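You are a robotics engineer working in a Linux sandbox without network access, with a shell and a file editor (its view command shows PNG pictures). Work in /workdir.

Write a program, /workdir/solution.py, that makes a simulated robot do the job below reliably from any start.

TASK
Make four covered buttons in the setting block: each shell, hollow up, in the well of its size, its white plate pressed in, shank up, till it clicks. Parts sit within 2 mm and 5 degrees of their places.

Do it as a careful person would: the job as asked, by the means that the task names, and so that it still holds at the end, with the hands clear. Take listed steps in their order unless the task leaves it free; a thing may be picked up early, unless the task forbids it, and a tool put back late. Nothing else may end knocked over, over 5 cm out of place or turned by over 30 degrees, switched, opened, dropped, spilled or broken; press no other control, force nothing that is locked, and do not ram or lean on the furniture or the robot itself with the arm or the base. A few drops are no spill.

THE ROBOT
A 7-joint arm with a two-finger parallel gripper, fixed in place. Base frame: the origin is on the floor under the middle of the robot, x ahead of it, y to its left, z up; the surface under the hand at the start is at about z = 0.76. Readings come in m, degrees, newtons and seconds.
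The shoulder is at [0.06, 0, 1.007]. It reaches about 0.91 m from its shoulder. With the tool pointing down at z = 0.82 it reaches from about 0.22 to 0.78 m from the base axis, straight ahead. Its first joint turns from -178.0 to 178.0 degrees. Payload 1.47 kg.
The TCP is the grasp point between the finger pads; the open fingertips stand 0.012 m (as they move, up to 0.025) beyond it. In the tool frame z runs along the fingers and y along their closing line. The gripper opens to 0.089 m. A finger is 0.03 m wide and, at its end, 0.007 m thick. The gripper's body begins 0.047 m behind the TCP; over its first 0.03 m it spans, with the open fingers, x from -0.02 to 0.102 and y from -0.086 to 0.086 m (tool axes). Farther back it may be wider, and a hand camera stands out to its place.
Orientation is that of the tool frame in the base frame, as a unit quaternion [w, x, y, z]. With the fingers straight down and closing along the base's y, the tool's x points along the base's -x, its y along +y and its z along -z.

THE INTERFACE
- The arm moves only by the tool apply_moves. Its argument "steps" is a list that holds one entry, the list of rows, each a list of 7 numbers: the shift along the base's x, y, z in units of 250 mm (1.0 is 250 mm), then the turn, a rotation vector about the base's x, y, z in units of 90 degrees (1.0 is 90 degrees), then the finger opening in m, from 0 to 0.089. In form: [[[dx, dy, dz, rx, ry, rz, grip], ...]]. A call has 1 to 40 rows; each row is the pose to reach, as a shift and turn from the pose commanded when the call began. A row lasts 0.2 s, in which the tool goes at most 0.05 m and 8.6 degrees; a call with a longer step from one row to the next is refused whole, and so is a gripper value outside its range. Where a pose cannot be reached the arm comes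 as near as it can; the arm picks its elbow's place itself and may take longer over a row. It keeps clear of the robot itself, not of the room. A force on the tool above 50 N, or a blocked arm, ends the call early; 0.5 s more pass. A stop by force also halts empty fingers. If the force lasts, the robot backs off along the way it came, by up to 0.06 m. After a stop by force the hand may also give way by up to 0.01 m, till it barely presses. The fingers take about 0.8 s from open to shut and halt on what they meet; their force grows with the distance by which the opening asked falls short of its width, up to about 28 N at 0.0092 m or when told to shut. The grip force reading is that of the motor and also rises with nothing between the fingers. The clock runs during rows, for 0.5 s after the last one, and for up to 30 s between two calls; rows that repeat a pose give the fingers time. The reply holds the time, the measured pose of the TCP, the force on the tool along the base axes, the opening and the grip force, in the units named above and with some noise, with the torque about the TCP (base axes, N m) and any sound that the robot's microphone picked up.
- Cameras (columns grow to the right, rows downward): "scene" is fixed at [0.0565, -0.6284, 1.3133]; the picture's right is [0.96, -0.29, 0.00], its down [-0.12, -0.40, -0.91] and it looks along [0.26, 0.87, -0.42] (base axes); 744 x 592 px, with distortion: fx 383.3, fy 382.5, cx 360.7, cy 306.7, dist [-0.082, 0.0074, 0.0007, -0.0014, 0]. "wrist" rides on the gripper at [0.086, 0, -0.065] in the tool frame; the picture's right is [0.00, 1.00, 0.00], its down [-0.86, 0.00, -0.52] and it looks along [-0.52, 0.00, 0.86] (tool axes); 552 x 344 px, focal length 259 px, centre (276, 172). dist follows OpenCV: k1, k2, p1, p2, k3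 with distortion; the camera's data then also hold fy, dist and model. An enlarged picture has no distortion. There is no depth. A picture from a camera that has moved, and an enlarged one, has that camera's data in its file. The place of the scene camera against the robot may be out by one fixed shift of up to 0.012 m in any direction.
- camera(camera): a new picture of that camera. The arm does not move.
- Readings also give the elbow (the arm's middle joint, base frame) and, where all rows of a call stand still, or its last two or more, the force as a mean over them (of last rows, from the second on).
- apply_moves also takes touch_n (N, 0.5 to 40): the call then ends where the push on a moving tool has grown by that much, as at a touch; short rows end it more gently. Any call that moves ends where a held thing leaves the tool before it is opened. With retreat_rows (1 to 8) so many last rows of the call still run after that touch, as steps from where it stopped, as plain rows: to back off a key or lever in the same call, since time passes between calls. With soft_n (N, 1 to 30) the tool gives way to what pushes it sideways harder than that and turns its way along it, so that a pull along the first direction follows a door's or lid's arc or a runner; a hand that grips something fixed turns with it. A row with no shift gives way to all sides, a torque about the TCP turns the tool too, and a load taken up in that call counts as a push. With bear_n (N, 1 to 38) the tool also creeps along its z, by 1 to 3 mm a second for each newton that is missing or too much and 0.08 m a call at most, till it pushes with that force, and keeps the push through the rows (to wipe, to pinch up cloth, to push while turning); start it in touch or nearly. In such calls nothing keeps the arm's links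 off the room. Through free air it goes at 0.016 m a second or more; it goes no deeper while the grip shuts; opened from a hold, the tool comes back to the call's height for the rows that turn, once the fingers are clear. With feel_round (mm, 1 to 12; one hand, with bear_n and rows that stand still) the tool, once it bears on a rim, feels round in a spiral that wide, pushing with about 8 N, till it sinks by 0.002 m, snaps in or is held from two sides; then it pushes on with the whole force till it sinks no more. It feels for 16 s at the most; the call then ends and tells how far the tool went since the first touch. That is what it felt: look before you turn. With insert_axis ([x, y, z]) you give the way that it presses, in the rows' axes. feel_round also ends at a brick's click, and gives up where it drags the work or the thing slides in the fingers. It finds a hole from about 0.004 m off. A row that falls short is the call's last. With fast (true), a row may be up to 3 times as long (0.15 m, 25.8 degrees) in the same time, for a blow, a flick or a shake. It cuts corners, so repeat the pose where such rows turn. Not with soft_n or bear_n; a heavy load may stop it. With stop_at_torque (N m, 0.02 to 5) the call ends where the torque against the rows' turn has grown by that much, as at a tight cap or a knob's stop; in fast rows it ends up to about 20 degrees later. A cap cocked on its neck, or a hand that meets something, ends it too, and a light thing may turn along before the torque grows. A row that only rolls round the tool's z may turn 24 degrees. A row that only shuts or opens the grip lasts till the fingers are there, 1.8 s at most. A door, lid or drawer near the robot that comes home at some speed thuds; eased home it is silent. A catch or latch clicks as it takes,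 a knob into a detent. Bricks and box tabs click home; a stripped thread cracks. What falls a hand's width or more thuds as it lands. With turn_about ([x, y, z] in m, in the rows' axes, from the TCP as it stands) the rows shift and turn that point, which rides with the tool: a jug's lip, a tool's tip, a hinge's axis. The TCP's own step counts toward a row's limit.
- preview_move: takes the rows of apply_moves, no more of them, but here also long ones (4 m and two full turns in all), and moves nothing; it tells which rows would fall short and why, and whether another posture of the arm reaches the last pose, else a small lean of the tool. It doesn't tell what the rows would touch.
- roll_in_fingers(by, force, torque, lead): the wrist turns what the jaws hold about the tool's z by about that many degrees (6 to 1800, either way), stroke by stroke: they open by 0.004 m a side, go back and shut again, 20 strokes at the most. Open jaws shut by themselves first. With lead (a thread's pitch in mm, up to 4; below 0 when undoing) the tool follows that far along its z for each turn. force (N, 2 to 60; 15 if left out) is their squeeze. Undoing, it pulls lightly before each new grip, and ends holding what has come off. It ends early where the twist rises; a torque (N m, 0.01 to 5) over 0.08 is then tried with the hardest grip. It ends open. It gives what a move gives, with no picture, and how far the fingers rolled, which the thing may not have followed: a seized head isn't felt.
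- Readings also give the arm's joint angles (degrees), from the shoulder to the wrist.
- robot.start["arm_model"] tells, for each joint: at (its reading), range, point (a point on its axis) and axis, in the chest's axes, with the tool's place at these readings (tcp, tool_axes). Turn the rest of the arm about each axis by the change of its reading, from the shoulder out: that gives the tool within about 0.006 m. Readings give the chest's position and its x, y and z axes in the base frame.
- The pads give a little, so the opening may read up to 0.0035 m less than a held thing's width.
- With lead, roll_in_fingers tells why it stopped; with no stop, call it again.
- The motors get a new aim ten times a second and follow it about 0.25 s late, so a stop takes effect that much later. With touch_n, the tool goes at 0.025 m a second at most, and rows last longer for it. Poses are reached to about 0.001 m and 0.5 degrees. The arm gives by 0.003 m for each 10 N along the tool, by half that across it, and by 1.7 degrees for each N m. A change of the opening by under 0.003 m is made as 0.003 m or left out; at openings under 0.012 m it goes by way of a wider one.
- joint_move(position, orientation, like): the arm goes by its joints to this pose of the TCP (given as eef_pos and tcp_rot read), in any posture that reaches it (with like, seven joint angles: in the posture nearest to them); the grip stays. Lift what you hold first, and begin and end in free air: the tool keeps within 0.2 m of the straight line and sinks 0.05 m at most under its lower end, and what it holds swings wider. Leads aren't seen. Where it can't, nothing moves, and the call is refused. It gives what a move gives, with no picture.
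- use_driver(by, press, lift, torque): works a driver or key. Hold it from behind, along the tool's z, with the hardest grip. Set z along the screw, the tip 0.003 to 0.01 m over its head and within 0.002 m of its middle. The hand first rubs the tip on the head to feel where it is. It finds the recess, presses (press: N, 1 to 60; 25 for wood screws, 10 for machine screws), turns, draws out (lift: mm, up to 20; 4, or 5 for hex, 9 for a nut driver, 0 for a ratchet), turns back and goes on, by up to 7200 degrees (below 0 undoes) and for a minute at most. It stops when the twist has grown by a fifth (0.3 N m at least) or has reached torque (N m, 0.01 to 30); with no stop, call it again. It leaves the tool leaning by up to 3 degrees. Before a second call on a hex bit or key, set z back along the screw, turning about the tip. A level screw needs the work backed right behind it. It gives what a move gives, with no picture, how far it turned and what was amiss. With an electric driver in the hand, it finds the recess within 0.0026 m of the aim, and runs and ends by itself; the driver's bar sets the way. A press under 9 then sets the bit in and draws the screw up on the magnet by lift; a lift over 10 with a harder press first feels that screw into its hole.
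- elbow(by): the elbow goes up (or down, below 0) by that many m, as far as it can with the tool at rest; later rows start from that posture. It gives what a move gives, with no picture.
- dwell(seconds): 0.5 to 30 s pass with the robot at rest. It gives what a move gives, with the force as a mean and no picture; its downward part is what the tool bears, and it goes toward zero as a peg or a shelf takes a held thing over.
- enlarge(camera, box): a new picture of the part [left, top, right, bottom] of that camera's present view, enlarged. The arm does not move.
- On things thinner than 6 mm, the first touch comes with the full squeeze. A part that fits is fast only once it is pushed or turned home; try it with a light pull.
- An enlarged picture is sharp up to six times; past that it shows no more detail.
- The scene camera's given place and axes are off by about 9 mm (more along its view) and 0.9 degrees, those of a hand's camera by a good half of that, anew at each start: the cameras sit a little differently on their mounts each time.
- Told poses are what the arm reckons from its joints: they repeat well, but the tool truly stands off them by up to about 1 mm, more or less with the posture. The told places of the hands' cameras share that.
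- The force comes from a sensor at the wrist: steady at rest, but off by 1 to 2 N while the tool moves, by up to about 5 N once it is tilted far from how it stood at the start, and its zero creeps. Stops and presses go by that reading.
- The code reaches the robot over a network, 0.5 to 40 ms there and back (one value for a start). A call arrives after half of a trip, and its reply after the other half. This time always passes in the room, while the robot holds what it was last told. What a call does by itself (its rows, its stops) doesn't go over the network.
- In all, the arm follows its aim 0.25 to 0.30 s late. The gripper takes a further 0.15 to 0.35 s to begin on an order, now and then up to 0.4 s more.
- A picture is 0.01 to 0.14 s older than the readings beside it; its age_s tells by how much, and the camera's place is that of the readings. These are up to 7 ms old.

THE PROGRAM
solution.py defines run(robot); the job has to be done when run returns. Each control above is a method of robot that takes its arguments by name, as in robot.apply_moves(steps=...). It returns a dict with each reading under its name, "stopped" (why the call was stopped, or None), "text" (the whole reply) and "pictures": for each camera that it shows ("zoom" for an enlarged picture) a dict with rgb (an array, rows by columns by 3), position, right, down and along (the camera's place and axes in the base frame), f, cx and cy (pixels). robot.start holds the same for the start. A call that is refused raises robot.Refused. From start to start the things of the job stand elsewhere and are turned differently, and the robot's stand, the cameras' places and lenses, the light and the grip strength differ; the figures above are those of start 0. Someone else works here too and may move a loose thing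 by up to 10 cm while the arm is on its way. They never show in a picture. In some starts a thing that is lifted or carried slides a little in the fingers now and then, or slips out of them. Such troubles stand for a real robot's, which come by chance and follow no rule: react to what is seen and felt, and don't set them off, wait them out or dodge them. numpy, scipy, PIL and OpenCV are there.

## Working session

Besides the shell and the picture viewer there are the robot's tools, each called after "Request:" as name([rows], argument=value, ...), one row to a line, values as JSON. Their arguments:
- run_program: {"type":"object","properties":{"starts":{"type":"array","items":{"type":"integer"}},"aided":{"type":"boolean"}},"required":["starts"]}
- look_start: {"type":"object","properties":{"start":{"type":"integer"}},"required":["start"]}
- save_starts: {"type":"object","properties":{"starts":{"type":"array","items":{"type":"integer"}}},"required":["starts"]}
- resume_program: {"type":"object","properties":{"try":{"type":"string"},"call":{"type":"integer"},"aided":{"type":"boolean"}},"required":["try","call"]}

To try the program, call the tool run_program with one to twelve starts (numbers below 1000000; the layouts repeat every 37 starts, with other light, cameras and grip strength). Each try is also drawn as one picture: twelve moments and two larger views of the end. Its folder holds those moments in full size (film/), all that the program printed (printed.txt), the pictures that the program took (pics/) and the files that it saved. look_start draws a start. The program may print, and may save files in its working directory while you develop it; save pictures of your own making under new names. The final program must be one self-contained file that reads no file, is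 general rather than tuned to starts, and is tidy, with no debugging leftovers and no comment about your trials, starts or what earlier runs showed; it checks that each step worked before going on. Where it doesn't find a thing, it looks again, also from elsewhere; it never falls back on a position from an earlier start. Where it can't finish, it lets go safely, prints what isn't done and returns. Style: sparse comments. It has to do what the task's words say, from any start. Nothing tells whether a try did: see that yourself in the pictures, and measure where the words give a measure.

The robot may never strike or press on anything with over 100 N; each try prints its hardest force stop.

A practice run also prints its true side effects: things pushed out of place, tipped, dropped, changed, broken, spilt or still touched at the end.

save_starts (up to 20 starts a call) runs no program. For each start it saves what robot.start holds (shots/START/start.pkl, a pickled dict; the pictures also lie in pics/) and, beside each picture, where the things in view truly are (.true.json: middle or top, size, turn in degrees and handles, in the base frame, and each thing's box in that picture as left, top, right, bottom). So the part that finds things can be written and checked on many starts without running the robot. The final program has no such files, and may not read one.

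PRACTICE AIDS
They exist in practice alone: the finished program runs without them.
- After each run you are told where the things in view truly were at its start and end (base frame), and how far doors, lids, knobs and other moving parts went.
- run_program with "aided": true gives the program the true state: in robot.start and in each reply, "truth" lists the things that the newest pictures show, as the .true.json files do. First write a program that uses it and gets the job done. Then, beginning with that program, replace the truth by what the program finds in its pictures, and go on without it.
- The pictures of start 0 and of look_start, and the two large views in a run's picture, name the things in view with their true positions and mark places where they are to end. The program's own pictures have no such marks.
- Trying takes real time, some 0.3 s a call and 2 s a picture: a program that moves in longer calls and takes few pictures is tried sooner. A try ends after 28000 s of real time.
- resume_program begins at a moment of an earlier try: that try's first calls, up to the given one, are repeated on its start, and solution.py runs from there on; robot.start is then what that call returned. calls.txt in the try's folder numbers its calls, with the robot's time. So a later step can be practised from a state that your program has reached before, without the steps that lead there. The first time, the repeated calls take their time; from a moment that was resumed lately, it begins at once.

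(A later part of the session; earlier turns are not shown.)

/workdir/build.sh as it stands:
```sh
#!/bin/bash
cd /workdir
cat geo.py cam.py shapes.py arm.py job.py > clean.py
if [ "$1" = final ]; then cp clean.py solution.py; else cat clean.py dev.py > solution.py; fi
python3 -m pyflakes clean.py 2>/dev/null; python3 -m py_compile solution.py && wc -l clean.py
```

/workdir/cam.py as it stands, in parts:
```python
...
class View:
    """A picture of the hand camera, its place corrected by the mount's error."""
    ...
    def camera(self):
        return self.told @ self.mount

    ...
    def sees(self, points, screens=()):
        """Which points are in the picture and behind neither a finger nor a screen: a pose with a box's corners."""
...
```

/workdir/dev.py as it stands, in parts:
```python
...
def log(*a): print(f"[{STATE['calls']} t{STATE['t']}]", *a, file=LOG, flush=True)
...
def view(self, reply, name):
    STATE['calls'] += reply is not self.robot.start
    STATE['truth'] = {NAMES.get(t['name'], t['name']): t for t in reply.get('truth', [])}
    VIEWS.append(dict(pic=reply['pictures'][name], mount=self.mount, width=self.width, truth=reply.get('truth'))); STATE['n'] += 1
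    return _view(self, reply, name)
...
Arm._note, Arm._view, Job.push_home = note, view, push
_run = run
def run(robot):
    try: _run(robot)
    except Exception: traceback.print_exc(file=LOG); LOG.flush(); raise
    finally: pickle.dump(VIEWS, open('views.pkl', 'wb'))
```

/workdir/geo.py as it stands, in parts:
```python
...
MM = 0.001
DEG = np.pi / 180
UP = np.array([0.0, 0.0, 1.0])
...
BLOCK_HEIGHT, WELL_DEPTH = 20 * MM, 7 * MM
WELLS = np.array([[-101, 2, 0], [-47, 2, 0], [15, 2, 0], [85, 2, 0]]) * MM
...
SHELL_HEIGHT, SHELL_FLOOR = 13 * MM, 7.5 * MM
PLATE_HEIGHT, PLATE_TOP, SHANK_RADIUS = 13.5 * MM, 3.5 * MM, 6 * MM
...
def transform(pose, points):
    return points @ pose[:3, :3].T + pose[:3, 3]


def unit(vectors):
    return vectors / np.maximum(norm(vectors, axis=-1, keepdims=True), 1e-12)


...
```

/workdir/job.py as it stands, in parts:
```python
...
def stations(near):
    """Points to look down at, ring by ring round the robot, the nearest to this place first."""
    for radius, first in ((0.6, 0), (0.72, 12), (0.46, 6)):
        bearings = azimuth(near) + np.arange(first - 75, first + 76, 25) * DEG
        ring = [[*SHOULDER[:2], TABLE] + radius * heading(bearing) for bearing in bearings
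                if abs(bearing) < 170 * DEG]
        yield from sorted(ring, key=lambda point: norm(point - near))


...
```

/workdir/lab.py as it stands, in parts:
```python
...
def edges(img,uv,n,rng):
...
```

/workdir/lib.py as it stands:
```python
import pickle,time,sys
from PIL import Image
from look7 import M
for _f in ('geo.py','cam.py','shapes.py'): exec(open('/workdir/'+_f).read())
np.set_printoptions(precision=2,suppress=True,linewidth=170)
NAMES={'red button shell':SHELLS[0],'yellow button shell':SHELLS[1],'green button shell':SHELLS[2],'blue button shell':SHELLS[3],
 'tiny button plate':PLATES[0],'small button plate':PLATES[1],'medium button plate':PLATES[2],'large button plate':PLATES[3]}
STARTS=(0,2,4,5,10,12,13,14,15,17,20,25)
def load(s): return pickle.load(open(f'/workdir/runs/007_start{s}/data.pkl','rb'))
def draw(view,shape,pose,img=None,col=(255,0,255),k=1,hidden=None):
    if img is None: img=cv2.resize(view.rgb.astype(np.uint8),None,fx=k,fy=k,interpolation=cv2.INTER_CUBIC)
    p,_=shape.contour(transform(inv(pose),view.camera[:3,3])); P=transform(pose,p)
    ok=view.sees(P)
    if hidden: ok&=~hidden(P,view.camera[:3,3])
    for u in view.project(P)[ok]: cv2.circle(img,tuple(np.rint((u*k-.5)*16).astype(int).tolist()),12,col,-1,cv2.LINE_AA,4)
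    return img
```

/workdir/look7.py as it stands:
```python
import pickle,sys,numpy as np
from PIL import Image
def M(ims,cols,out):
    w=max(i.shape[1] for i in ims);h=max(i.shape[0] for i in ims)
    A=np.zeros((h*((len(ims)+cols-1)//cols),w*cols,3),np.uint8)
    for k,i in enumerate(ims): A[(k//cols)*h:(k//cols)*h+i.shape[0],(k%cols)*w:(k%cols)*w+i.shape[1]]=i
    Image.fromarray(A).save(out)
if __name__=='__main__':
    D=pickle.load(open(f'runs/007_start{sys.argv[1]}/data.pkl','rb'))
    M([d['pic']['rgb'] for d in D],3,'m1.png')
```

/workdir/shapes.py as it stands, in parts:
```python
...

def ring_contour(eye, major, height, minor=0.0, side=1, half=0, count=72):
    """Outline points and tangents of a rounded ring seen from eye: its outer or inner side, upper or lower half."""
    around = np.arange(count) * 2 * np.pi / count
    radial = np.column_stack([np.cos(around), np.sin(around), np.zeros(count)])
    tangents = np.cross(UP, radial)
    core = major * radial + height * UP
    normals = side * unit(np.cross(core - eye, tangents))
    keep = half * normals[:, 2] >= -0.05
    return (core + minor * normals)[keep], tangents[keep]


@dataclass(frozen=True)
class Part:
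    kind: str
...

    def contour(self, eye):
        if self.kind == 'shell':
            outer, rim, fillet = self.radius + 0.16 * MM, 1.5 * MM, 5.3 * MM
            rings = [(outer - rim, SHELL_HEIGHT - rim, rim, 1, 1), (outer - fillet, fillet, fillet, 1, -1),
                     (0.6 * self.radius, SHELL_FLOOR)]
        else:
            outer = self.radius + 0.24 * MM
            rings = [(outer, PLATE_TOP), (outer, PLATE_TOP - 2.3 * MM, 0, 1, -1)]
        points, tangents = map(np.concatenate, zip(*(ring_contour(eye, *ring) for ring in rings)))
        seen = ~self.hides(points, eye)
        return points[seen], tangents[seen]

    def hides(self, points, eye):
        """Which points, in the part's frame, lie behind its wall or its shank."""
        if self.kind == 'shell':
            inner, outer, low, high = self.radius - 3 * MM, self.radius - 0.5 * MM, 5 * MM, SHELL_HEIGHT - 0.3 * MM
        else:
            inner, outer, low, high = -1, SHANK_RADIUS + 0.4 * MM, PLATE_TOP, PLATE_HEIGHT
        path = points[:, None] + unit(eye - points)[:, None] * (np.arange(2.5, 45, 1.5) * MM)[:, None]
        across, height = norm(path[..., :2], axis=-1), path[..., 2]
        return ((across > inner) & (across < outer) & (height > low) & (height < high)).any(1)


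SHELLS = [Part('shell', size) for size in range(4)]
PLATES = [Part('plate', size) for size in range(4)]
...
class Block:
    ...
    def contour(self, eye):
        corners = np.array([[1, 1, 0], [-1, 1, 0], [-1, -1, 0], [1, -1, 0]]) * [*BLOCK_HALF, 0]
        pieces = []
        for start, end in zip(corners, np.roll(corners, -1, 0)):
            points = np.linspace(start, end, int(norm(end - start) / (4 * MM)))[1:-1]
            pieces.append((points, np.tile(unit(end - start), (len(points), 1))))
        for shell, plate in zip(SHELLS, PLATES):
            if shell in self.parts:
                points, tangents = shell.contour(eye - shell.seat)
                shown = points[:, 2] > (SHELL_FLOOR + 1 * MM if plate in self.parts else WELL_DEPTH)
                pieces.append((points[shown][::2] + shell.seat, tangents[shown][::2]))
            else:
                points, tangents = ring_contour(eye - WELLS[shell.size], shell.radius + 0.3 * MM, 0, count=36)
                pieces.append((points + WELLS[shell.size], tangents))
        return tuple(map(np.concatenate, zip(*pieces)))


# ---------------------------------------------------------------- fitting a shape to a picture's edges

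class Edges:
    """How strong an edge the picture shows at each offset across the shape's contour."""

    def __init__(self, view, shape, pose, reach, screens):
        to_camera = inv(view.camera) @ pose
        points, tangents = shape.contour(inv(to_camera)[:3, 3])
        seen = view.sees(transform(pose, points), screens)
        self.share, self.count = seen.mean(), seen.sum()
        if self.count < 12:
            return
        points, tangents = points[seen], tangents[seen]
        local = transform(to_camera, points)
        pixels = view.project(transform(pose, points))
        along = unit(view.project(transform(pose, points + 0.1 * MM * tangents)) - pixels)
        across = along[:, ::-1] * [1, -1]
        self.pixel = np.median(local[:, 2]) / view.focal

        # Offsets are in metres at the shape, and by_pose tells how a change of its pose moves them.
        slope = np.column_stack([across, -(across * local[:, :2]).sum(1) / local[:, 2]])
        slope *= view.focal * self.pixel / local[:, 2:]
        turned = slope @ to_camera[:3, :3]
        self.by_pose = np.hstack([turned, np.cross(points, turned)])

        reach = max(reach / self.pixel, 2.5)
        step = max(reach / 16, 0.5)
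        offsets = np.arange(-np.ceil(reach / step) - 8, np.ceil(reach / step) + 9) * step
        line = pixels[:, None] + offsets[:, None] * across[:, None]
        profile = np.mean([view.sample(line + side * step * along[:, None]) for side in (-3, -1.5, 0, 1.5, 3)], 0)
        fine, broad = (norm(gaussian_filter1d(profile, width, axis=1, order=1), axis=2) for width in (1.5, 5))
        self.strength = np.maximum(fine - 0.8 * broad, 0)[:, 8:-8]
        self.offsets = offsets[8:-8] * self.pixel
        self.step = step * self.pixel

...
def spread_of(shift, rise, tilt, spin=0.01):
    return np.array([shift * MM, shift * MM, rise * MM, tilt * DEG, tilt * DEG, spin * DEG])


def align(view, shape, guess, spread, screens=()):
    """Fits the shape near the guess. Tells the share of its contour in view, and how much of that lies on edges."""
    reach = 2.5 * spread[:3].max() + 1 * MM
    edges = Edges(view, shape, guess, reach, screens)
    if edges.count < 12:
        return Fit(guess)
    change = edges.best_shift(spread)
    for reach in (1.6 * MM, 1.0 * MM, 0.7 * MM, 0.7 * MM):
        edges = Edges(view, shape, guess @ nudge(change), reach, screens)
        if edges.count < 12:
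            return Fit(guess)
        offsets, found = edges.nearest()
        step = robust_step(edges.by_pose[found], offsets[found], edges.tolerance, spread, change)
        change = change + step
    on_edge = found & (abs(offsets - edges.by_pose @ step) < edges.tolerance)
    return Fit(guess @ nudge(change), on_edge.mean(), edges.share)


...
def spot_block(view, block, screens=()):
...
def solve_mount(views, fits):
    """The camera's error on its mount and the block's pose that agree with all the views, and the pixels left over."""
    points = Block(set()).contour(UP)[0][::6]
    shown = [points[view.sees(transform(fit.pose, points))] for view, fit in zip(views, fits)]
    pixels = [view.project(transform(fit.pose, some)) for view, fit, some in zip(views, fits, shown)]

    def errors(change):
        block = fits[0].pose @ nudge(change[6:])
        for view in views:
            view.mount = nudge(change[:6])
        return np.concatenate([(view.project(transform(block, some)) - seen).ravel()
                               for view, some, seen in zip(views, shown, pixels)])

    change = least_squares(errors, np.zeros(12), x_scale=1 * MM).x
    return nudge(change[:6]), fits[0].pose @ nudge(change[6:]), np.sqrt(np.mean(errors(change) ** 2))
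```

```bash
cd /workdir && cat > t10.py <<'E'
from lib import *
ims=[]
for s in (17,25):
    D=load(s); V=[View(d['pic'],np.eye(4),d['width']) for d in D[5:]]
    F=[align(v,Block(set()),spot_block(v,Block(set())).pose,spread_of(2,2,1,.5)) for v in V]
    ims+=[draw(v,Block(set()),f.pose) for v,f in zip(V,F)]
    print([round(f.match,2) for f in F])
M(ims,3,'m1.png')
E
python3 t10.py
```

```text
[np.float64(0.9), np.float64(0.94), np.float64(0.93), np.float64(0.79), np.float64(0.9), np.float64(0.89)]
[np.float64(0.95), np.float64(0.85), np.float64(0.98), np.float64(0.98), np.float64(0.8), np.float64(0.93)]
```

View /workdir/m1.png

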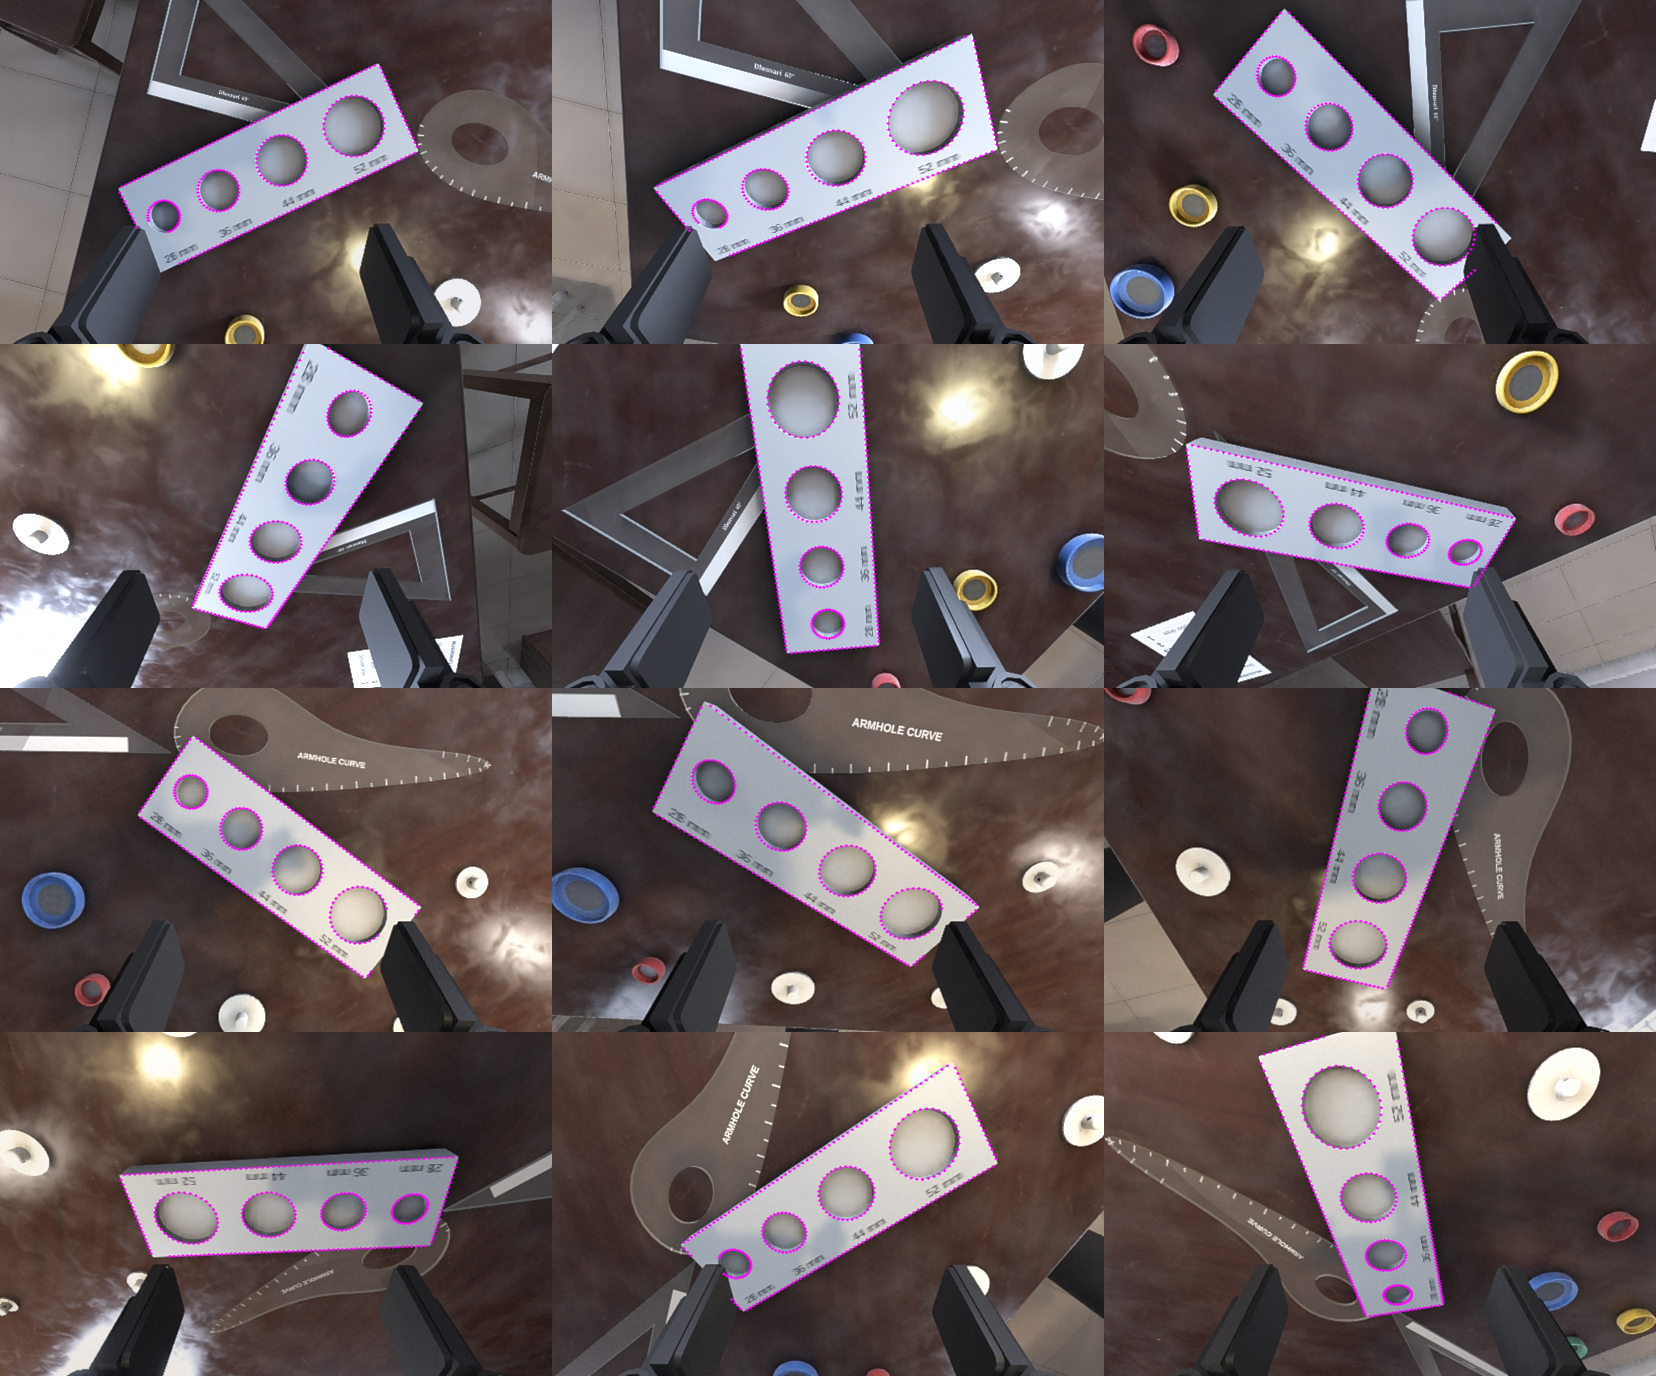

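Request:
run_program(starts=[7], aided=true)

```text
start 7: the program ran to its end; ended at 118 s after 96 calls; force stops 0; side effects: none; picture: runs/008_start7/film.png
truly, at the start (base frame, m): setting block middle [0.444, 0.304, 0.77], turned -153.0 degrees; red button shell middle [0.267, 0.426, 0.766], turned 64.0 degrees; yellow button shell middle [0.296, 0.325, 0.766], turned 154.0 degrees; green button shell middle [0.141, 0.454, 0.766], turned 88.0 degrees; blue button shell middle [0.261, 0.608, 0.766], turned -161.0 degrees; tiny button plate middle [0.622, 0.28, 0.767], turned -141.0 degrees; small button plate middle [0.529, 0.141, 0.767], turned -4.0 degrees; medium button plate middle [0.561, 0.247, 0.767], turned -162.0 degrees; large button plate middle [0.332, 0.383, 0.767], turned 45.0 degrees
truly, at the end (base frame, m): setting block middle [0.444, 0.304, 0.77], turned -153.0 degrees; red button shell middle [0.267, 0.426, 0.766], turned 64.0 degrees; yellow button shell middle [0.296, 0.325, 0.766], turned 154.0 degrees; green button shell middle [0.141, 0.454, 0.766], turned 88.0 degrees; blue button shell middle [0.261, 0.608, 0.766], turned -161.0 degrees; tiny button plate middle [0.622, 0.28, 0.767], turned -141.0 degrees; medium button plate middle [0.561, 0.247, 0.767], turned -162.0 degrees; large button plate middle [0.332, 0.383, 0.767], turned 45.0 degrees; french curve middle [0.518, 0.476, 0.761], turned -49.0 degrees
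Nothing is done: the hand camera could not be calibrated on the block.
0 of 4 buttons are made.
```

```bash
cd /workdir && cut -c1-200 runs/008_start7/log.txt; cat > t11.py <<'E'
from lib import *
V=pickle.load(open('runs/008_start7/views.pkl','rb'))
ims=[]
for d in V[1:10]:
    v=View(d['pic'],d['mount'],d['width']); f=spot_block(v,Block(set())); print(f.match,f.share,f.place); ims.append(draw(v,Block(set()),f.pose))
M(ims,3,'m1.png')
E
python3 t11.py
```

```text
[10 t11.1] find_block -> None [443.55 307.14 776.9 ]^0.2
[40 t49.5] find_block -> None [443.48 307.3  776.92]^0.2
[70 t86.8] find_block -> None [443.71 307.07 776.87]^0.2
0.4312267657992565 0.8848684210526315 [0.32 0.68 0.77]
0.40671641791044777 0.881578947368421 [0.32 0.68 0.77]
0.8296296296296296 0.4440789473684211 [0.44 0.31 0.78]
0.9407894736842105 1.0 [0.44 0.31 0.78]
0.896797153024911 0.9243421052631579 [0.44 0.31 0.78]
0.9731543624161074 0.9802631578947368 [0.44 0.3  0.78]
0.9782608695652174 0.9078947368421053 [0.44 0.3  0.78]
0.896 0.8223684210526315 [0.44 0.31 0.78]
0.68561872909699 0.9835526315789473 [0.45 0.31 0.78]
```

View /workdir/m1.png

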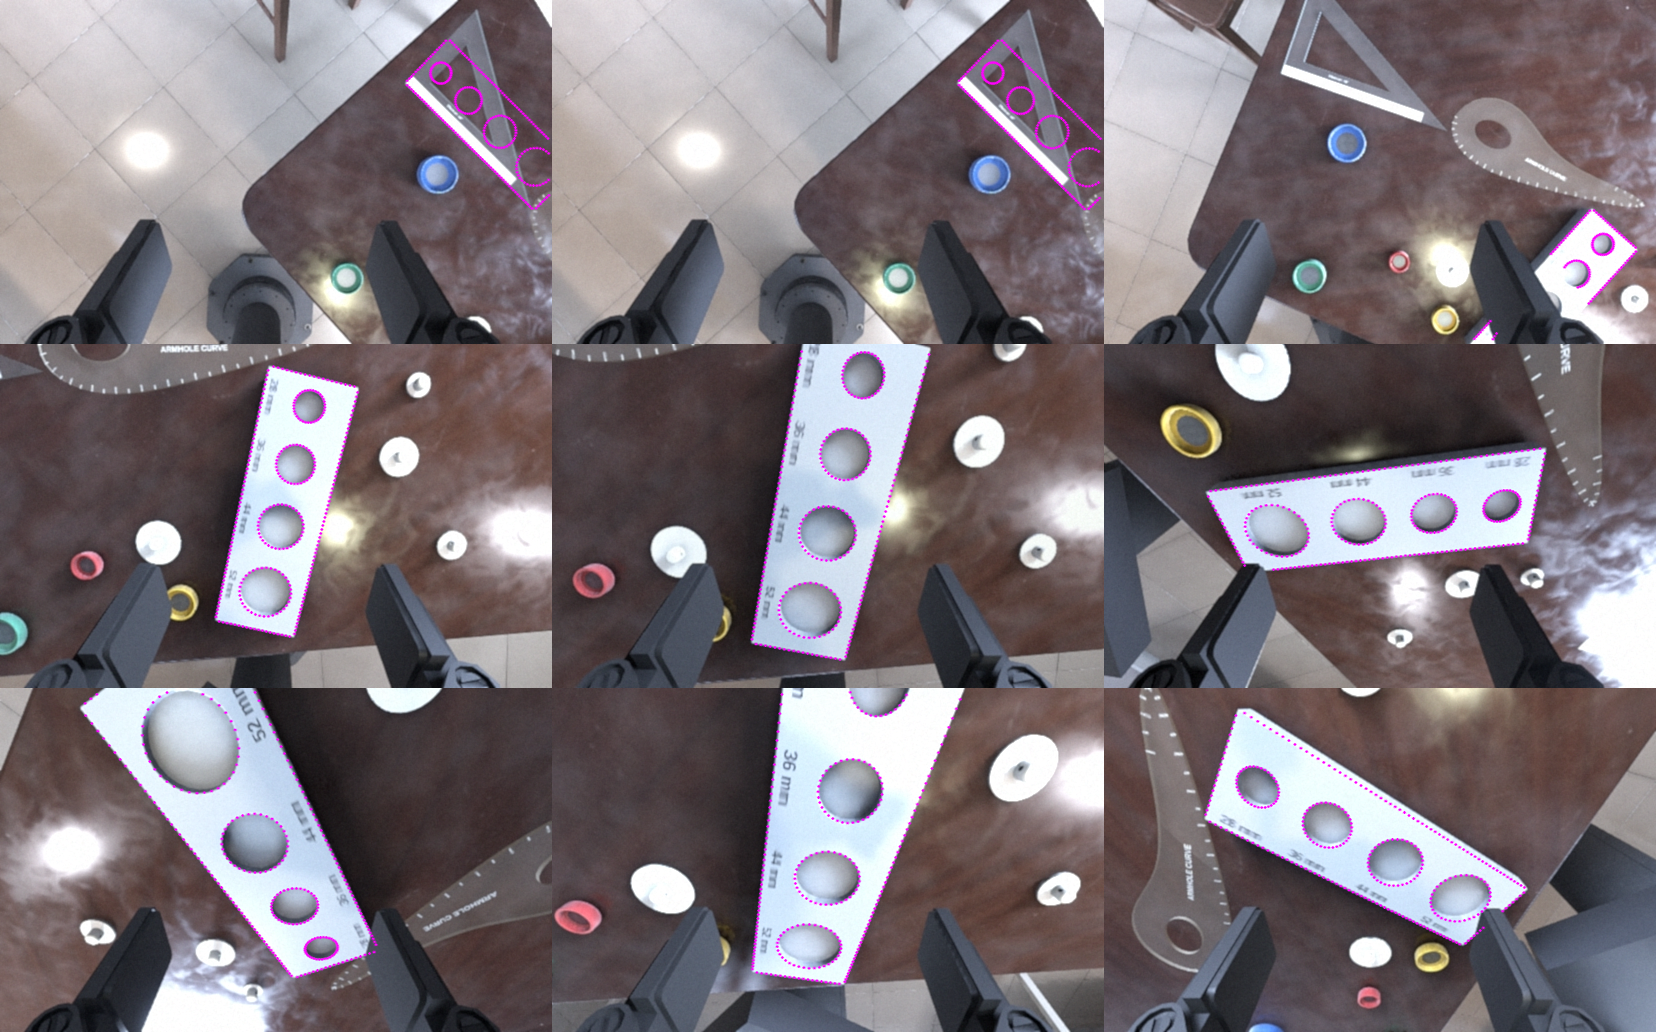

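```bash
cd /workdir && head -12 runs/008_start7/calls.txt | cut -c1-330; python3 -c "
import pickle
for s in range(0,27,2): S=pickle.load(open(f'shots/{s}/start.pkl','rb')); print(s,S['eef_pos'],S['joint angles'])"
```

```text
1 2.5 s joint_move
2 3.5 s dwell
3 3.5 s camera
4 4.1 s camera
5 6.1 s joint_move
6 7.1 s dwell
7 7.1 s camera
8 10.1 s joint_move
9 11.1 s dwell
10 11.1 s camera
11 13.6 s joint_move
12 14.6 s dwell
0 [0.2189, 0.4762, 1.0613] [71.4, 4.4, 0.2, 96.2, 0.0, 79.4, -108.5]
2 [0.3803, 0.2259, 1.0753] [49.5, -17.3, -12.1, 116.3, -3.6, 80.6, -141.5]
4 [0.2797, 0.3637, 1.0095] [58.4, -9.9, 0.4, 120.6, 0.1, 69.4, -121.3]
6 [0.2217, 0.4809, 1.0888] [70.9, 6.0, 0.6, 89.7, 0.0, 84.3, -108.6]
8 [0.4036, 0.3501, 1.0939] [44.1, 2.6, 1.5, 93.1, -0.1, 84.3, -134.4]
10 [0.3631, 0.3921, 1.0958] [51.7, 3.7, 0.6, 91.4, -0.1, 84.8, -127.5]
12 [0.2159, 0.3062, 1.0545] [61.3, -26.3, 1.4, 127.6, 0.6, 78.8, -117.8]
14 [0.3869, -0.0592, 1.11] [-35.6, -29.4, 18.2, 119.3, 8.8, 88.9, 160.2]
16 [0.4393, 0.2717, 1.0655] [35.4, -2.5, 0.2, 103.5, 0.0, 79.0, -144.5]
18 [0.3675, 0.1443, 1.0827] [62.9, -31.5, -27.8, 123.0, -14.2, 85.6, -140.2]
20 [0.1076, 0.4079, 1.0618] [82.7, -13.4, 0.6, 115.4, 0.1, 77.9, -96.8]
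22 [0.2238, 0.3282, 1.0473] [64.4, -21.8, -0.7, 125.3, -0.5, 76.6, -116.1]
24 [0.4597, 0.017, 1.0092] [83.6, -43.4, -62.1, 122.7, -37.7, 83.0, -144.9]
26 [0.2951, 0.3545, 1.0444] [56.0, -10.5, 0.4, 115.4, 0.1, 75.1, -123.7]
```

```bash
cd /workdir && python3 -c "
import pickle
from look7 import M
M([pickle.load(open(f'shots/{s}/start.pkl','rb'))['pictures']['scene']['rgb'] for s in (7,14,24,20)],2,'m1.png')"
```

```text
(no output)
```

View /workdir/m1.png

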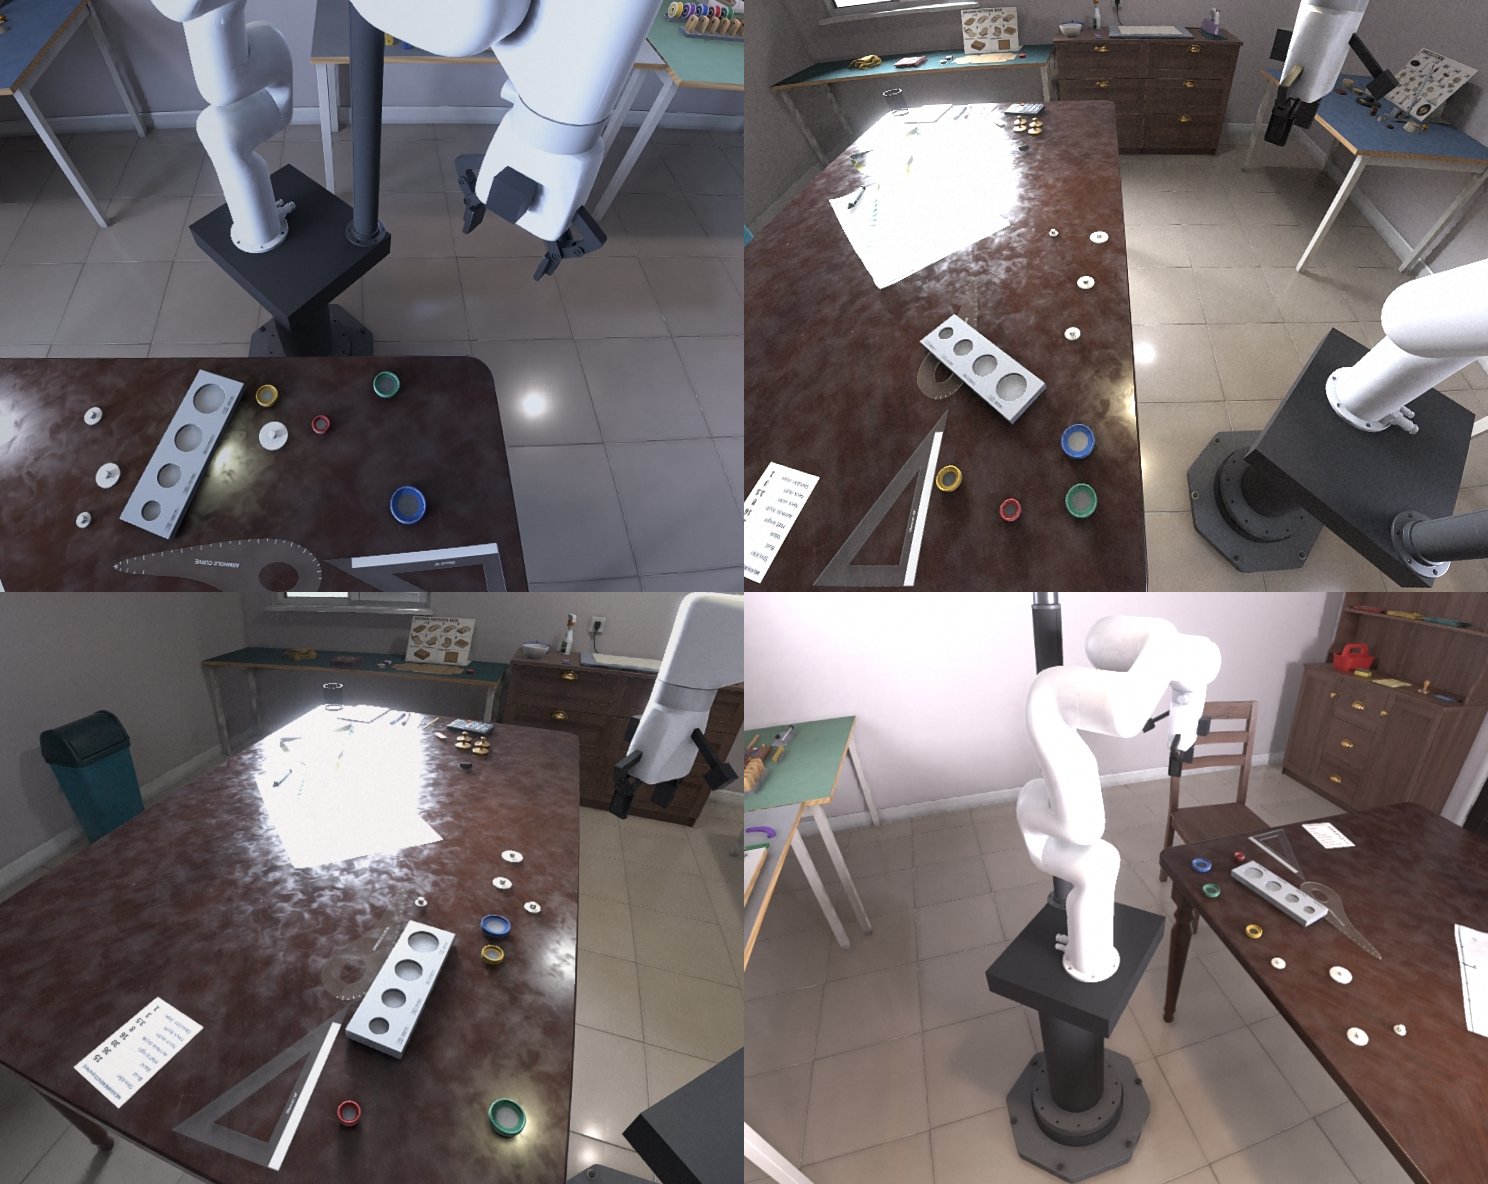

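```bash
cd /workdir && python3 - <<'E'
s=open('shapes.py').read()
a=s.index("def ring_contour"); b=s.index("@dataclass(frozen=True)\nclass Part")
s=s[:a]+'''# A contour has a row for each point: its place, its tangent, and 1 where an edge is sure to show, else 0.

def ring_contour(eye, major, height, minor=0.0, half=0, sure=1, count=72):
    """The outline of a ring with a round section, seen from eye: all of it, or that on its upper or lower half."""
    around = np.arange(count) * 2 * np.pi / count
    radial = np.column_stack([np.cos(around), np.sin(around), np.zeros(count)])
    tangents = np.cross(UP, radial)
    core = major * radial + height * UP
    normals = unit(np.cross(core - eye, tangents))
    return np.column_stack([core + minor * normals, tangents, np.full(count, sure)])[half * normals[:, 2] >= -0.05]


def line_contour(start, end, sure):
    points = np.linspace(start, end, int(norm(end - start) / (4 * MM)))[1:-1]
    return np.column_stack([points, np.tile([*unit(end - start), sure], (len(points), 1))])


'''+s[b:]
a=s.index("    def contour(self, eye):\n        if self.kind"); b=s.index("    def hides")
s=s[:a]+'''    def contour(self, eye):
        if self.kind == 'shell':
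            outer, rim, fillet = self.radius + 0.16 * MM, 1.5 * MM, 5.3 * MM
            rings = [(outer - rim, SHELL_HEIGHT - rim, rim, 1), (outer - fillet, fillet, fillet, -1),
                     (0.6 * self.radius, SHELL_FLOOR)]
        else:
            outer, fillet = self.radius + 0.24 * MM, 1.5 * MM
            rings = [(outer, PLATE_TOP), (outer, PLATE_TOP - 2.3 * MM, 0, -1, 0),
                     (SHANK_RADIUS - fillet, PLATE_HEIGHT - fillet, fillet, 1, 0, 36)]
        contour = np.vstack([ring_contour(eye, *ring) for ring in rings])
        return contour[~self.hides(contour[:, :3], eye)]

'''+s[b:]
s=s.replace("-1, SHANK_RADIUS + 0.4 * MM, PLATE_TOP, PLATE_HEIGHT","-1, SHANK_RADIUS, PLATE_TOP, PLATE_HEIGHT - 0.5 * MM")
a=s.index("        pieces = []\n"); b=s.index("# ---------------------------------------------------------------- fitting")
s=s[:a]+'''        pieces = []
        for start, end in zip(corners, np.roll(corners, -1, 0)):
            to_eye = eye - (start + end) / 2
            side_angle = BLOCK_HEIGHT * (to_eye @ unit(np.cross(end - start, UP))) / (to_eye @ to_eye)
            if side_angle < 0:
                pieces.append(line_contour(start, end, 1))
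            elif side_angle > 0.015:
                pieces.append(line_contour(start, end, 0))
        for shell, plate in zip(SHELLS, PLATES):
            if shell in self.parts:
                contour = shell.contour(eye - shell.seat)[::2]
                shown = contour[:, 2] > (SHELL_FLOOR + 1 * MM if plate in self.parts else WELL_DEPTH)
                pieces.append(contour[shown] + [*shell.seat, 0, 0, 0, 0])
            else:
                well = WELLS[shell.size]
                pieces.append(ring_contour(eye - well, shell.radius + 0.3 * MM, 0, count=36) + [*well, 0, 0, 0, 0])
        return np.vstack(pieces)


'''+s[b:]
a=s.index("        points, tangents = shape.contour"); b=s.index("        local = transform(to_camera, points)")
s=s[:a]+'''        contour = shape.contour(inv(to_camera)[:3, 3])
        seen = view.sees(transform(pose, contour[:, :3]), screens)
        points, tangents, self.sure = contour[seen, :3], contour[seen, 3:6], contour[seen, 6] > 0
        self.share, self.count = self.sure.sum() / contour[:, 6].sum(), len(points)
        self.usable = self.sure.sum() >= 10
        if not self.usable:
            return
'''+s[b:]
s=s.replace("if edges.count < 12:","if not edges.usable:").replace("on_edge.mean(), edges.share","on_edge[edges.sure].mean(), edges.share")
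s=s.replace("points = Block(set()).contour(UP)[0][::6]","points = Block(set()).contour(UP)[::6, :3]")
open('shapes.py','w').write(s)
l=open('lib.py').read().replace("p,_=shape.contour(transform(inv(pose),view.camera[:3,3]));","p=shape.contour(transform(inv(pose),view.camera[:3,3]))[:,:3];").replace("ok=view.sees(P)\n    if hidden: ok&=~hidden(P,view.camera[:3,3])","ok=view.sees(P,hidden or ())")
open('lib.py','w').write(l)
j=open('job.py').read()
j=j.replace("if abs(bearing) < 170 * DEG]","if abs(bearing) < 110 * DEG]")
open('job.py','w').write(j)
d=open('dev.py').read()
d=d.replace("_run = run\ndef run(robot):\n","""_run = run
def run(robot):
    _jm = robot.joint_move
    def jm(**k):
        try: return _jm(**k)
        except robot.Refused as e: log('  !! refused', k['position'], str(e)[:200]); raise
    try: robot.joint_move = jm
    except Exception: pass
""")
open('dev.py','w').write(d)
E
./build.sh; cat > t10.py <<'E'
from lib import *
for s in STARTS:
    D=load(s); V=[View(d['pic'],np.eye(4),d['width']) for d in D[5:]+D[2:3]]
    F=[align(v,Block(set()),spot_block(v,Block(set())).pose,spread_of(2,2,1,.5)) for v in V]
    m,b,l=solve_mount(V[:6],F[:6]); m2,b2,l2=solve_mount(V,F)
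    print(s,np.array([f.match for f in F]),m[:3,3]/MM,round(l,2),m2[:3,3]/MM,round(l2,2))
E
python3 t10.py
```

```text
1007 clean.py
0 [0.94 0.98 0.96 0.99 0.94 0.95 0.92] [-1.84  3.2   8.75] 0.17 [-5.22  8.05 17.81] 0.59
2 [0.95 0.99 1.   0.98 0.99 0.98 0.97] [-2.22 -6.81  3.11] 0.18 [ -9.96 -15.34   4.28] 0.96
4 [0.94 0.96 0.98 0.98 0.94 0.93 0.95] [3.2  4.48 4.87] 0.13 [ 7.   10.16 10.91] 0.49
5 [0.99 0.98 0.99 0.98 0.99 0.99 1.  ] [-3.31 -0.18 -3.54] 0.21 [-2.17  1.23 -6.57] 0.68
10 [0.95 0.95 1.   1.   0.95 0.95 0.98] [-0.75  2.54  5.97] 0.2 [-2.26  7.87 12.05] 0.6
12 [0.93 0.98 0.99 0.99 0.99 0.95 0.97] [ 2.56 -0.53  3.99] 0.16 [ 5.48 -0.04  8.25] 0.36
13 [0.94 0.89 0.95 0.99 0.92 0.94 1.  ] [ 0.93  1.96 -4.35] 0.1 [ 2.24  5.29 -8.53] 0.47
14 [0.93 0.93 0.93 0.99 0.92 0.94 0.95] [4.88 0.19 9.7 ] 0.18 [ 6.54  0.72 18.48] 0.67
15 [0.93 0.97 0.95 0.99 1.   1.   0.98] [-0.05  3.58  2.84] 0.13 [-0.48  8.44  6.48] 0.38
17 [0.9  0.91 0.93 0.96 0.9  0.86 0.88] [10.02  0.76  0.77] 0.32 [17.42  3.6   1.6 ] 1.22
20 [0.93 0.96 0.97 0.98 0.95 0.91 0.93] [  3.55  -0.58 -15.7 ] 0.14 [  9.75   0.59 -31.72] 0.7
25 [0.95 0.96 0.98 0.98 0.97 0.93 0.99] [-1.94 -1.88 -2.65] 0.31 [-2.75 -5.18 -5.04] 0.41
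```

Request:
run_program(starts=[7], aided=true)

```text
start 7: the program ran to its end; ended at 443 s after 337 calls; force stops 0; side effects: none; picture: runs/009_start7/film.png
truly, at the start (base frame, m): setting block middle [0.444, 0.304, 0.77], turned -153.0 degrees; red button shell middle [0.267, 0.426, 0.766], turned 64.0 degrees; yellow button shell middle [0.296, 0.325, 0.766], turned 154.0 degrees; green button shell middle [0.141, 0.454, 0.766], turned 88.0 degrees; blue button shell middle [0.261, 0.608, 0.766], turned -161.0 degrees; tiny button plate middle [0.622, 0.28, 0.767], turned -141.0 degrees; small button plate middle [0.529, 0.141, 0.767], turned -4.0 degrees; medium button plate middle [0.561, 0.247, 0.767], turned -162.0 degrees; large button plate middle [0.332, 0.383, 0.767], turned 45.0 degrees
truly, at the end (base frame, m): setting block middle [0.444, 0.304, 0.77], turned -153.0 degrees; red button shell middle [0.534, 0.347, 0.78], turned 35.0 degrees; yellow button shell middle [0.486, 0.323, 0.78], turned 157.0 degrees; green button shell middle [0.431, 0.295, 0.78], turned 53.0 degrees; blue button shell middle [0.368, 0.265, 0.78], turned 163.0 degrees; tiny button plate middle [0.534, 0.347, 0.788], turned -131.0 degrees; small button plate middle [0.486, 0.323, 0.788], turned 18.0 degrees; medium button plate middle [0.431, 0.295, 0.788], turned -151.0 degrees; large button plate middle [0.368, 0.265, 0.788], turned 24.0 degrees; french curve middle [0.518, 0.476, 0.761], turned -49.0 degrees
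4 of 4 buttons are made.
```

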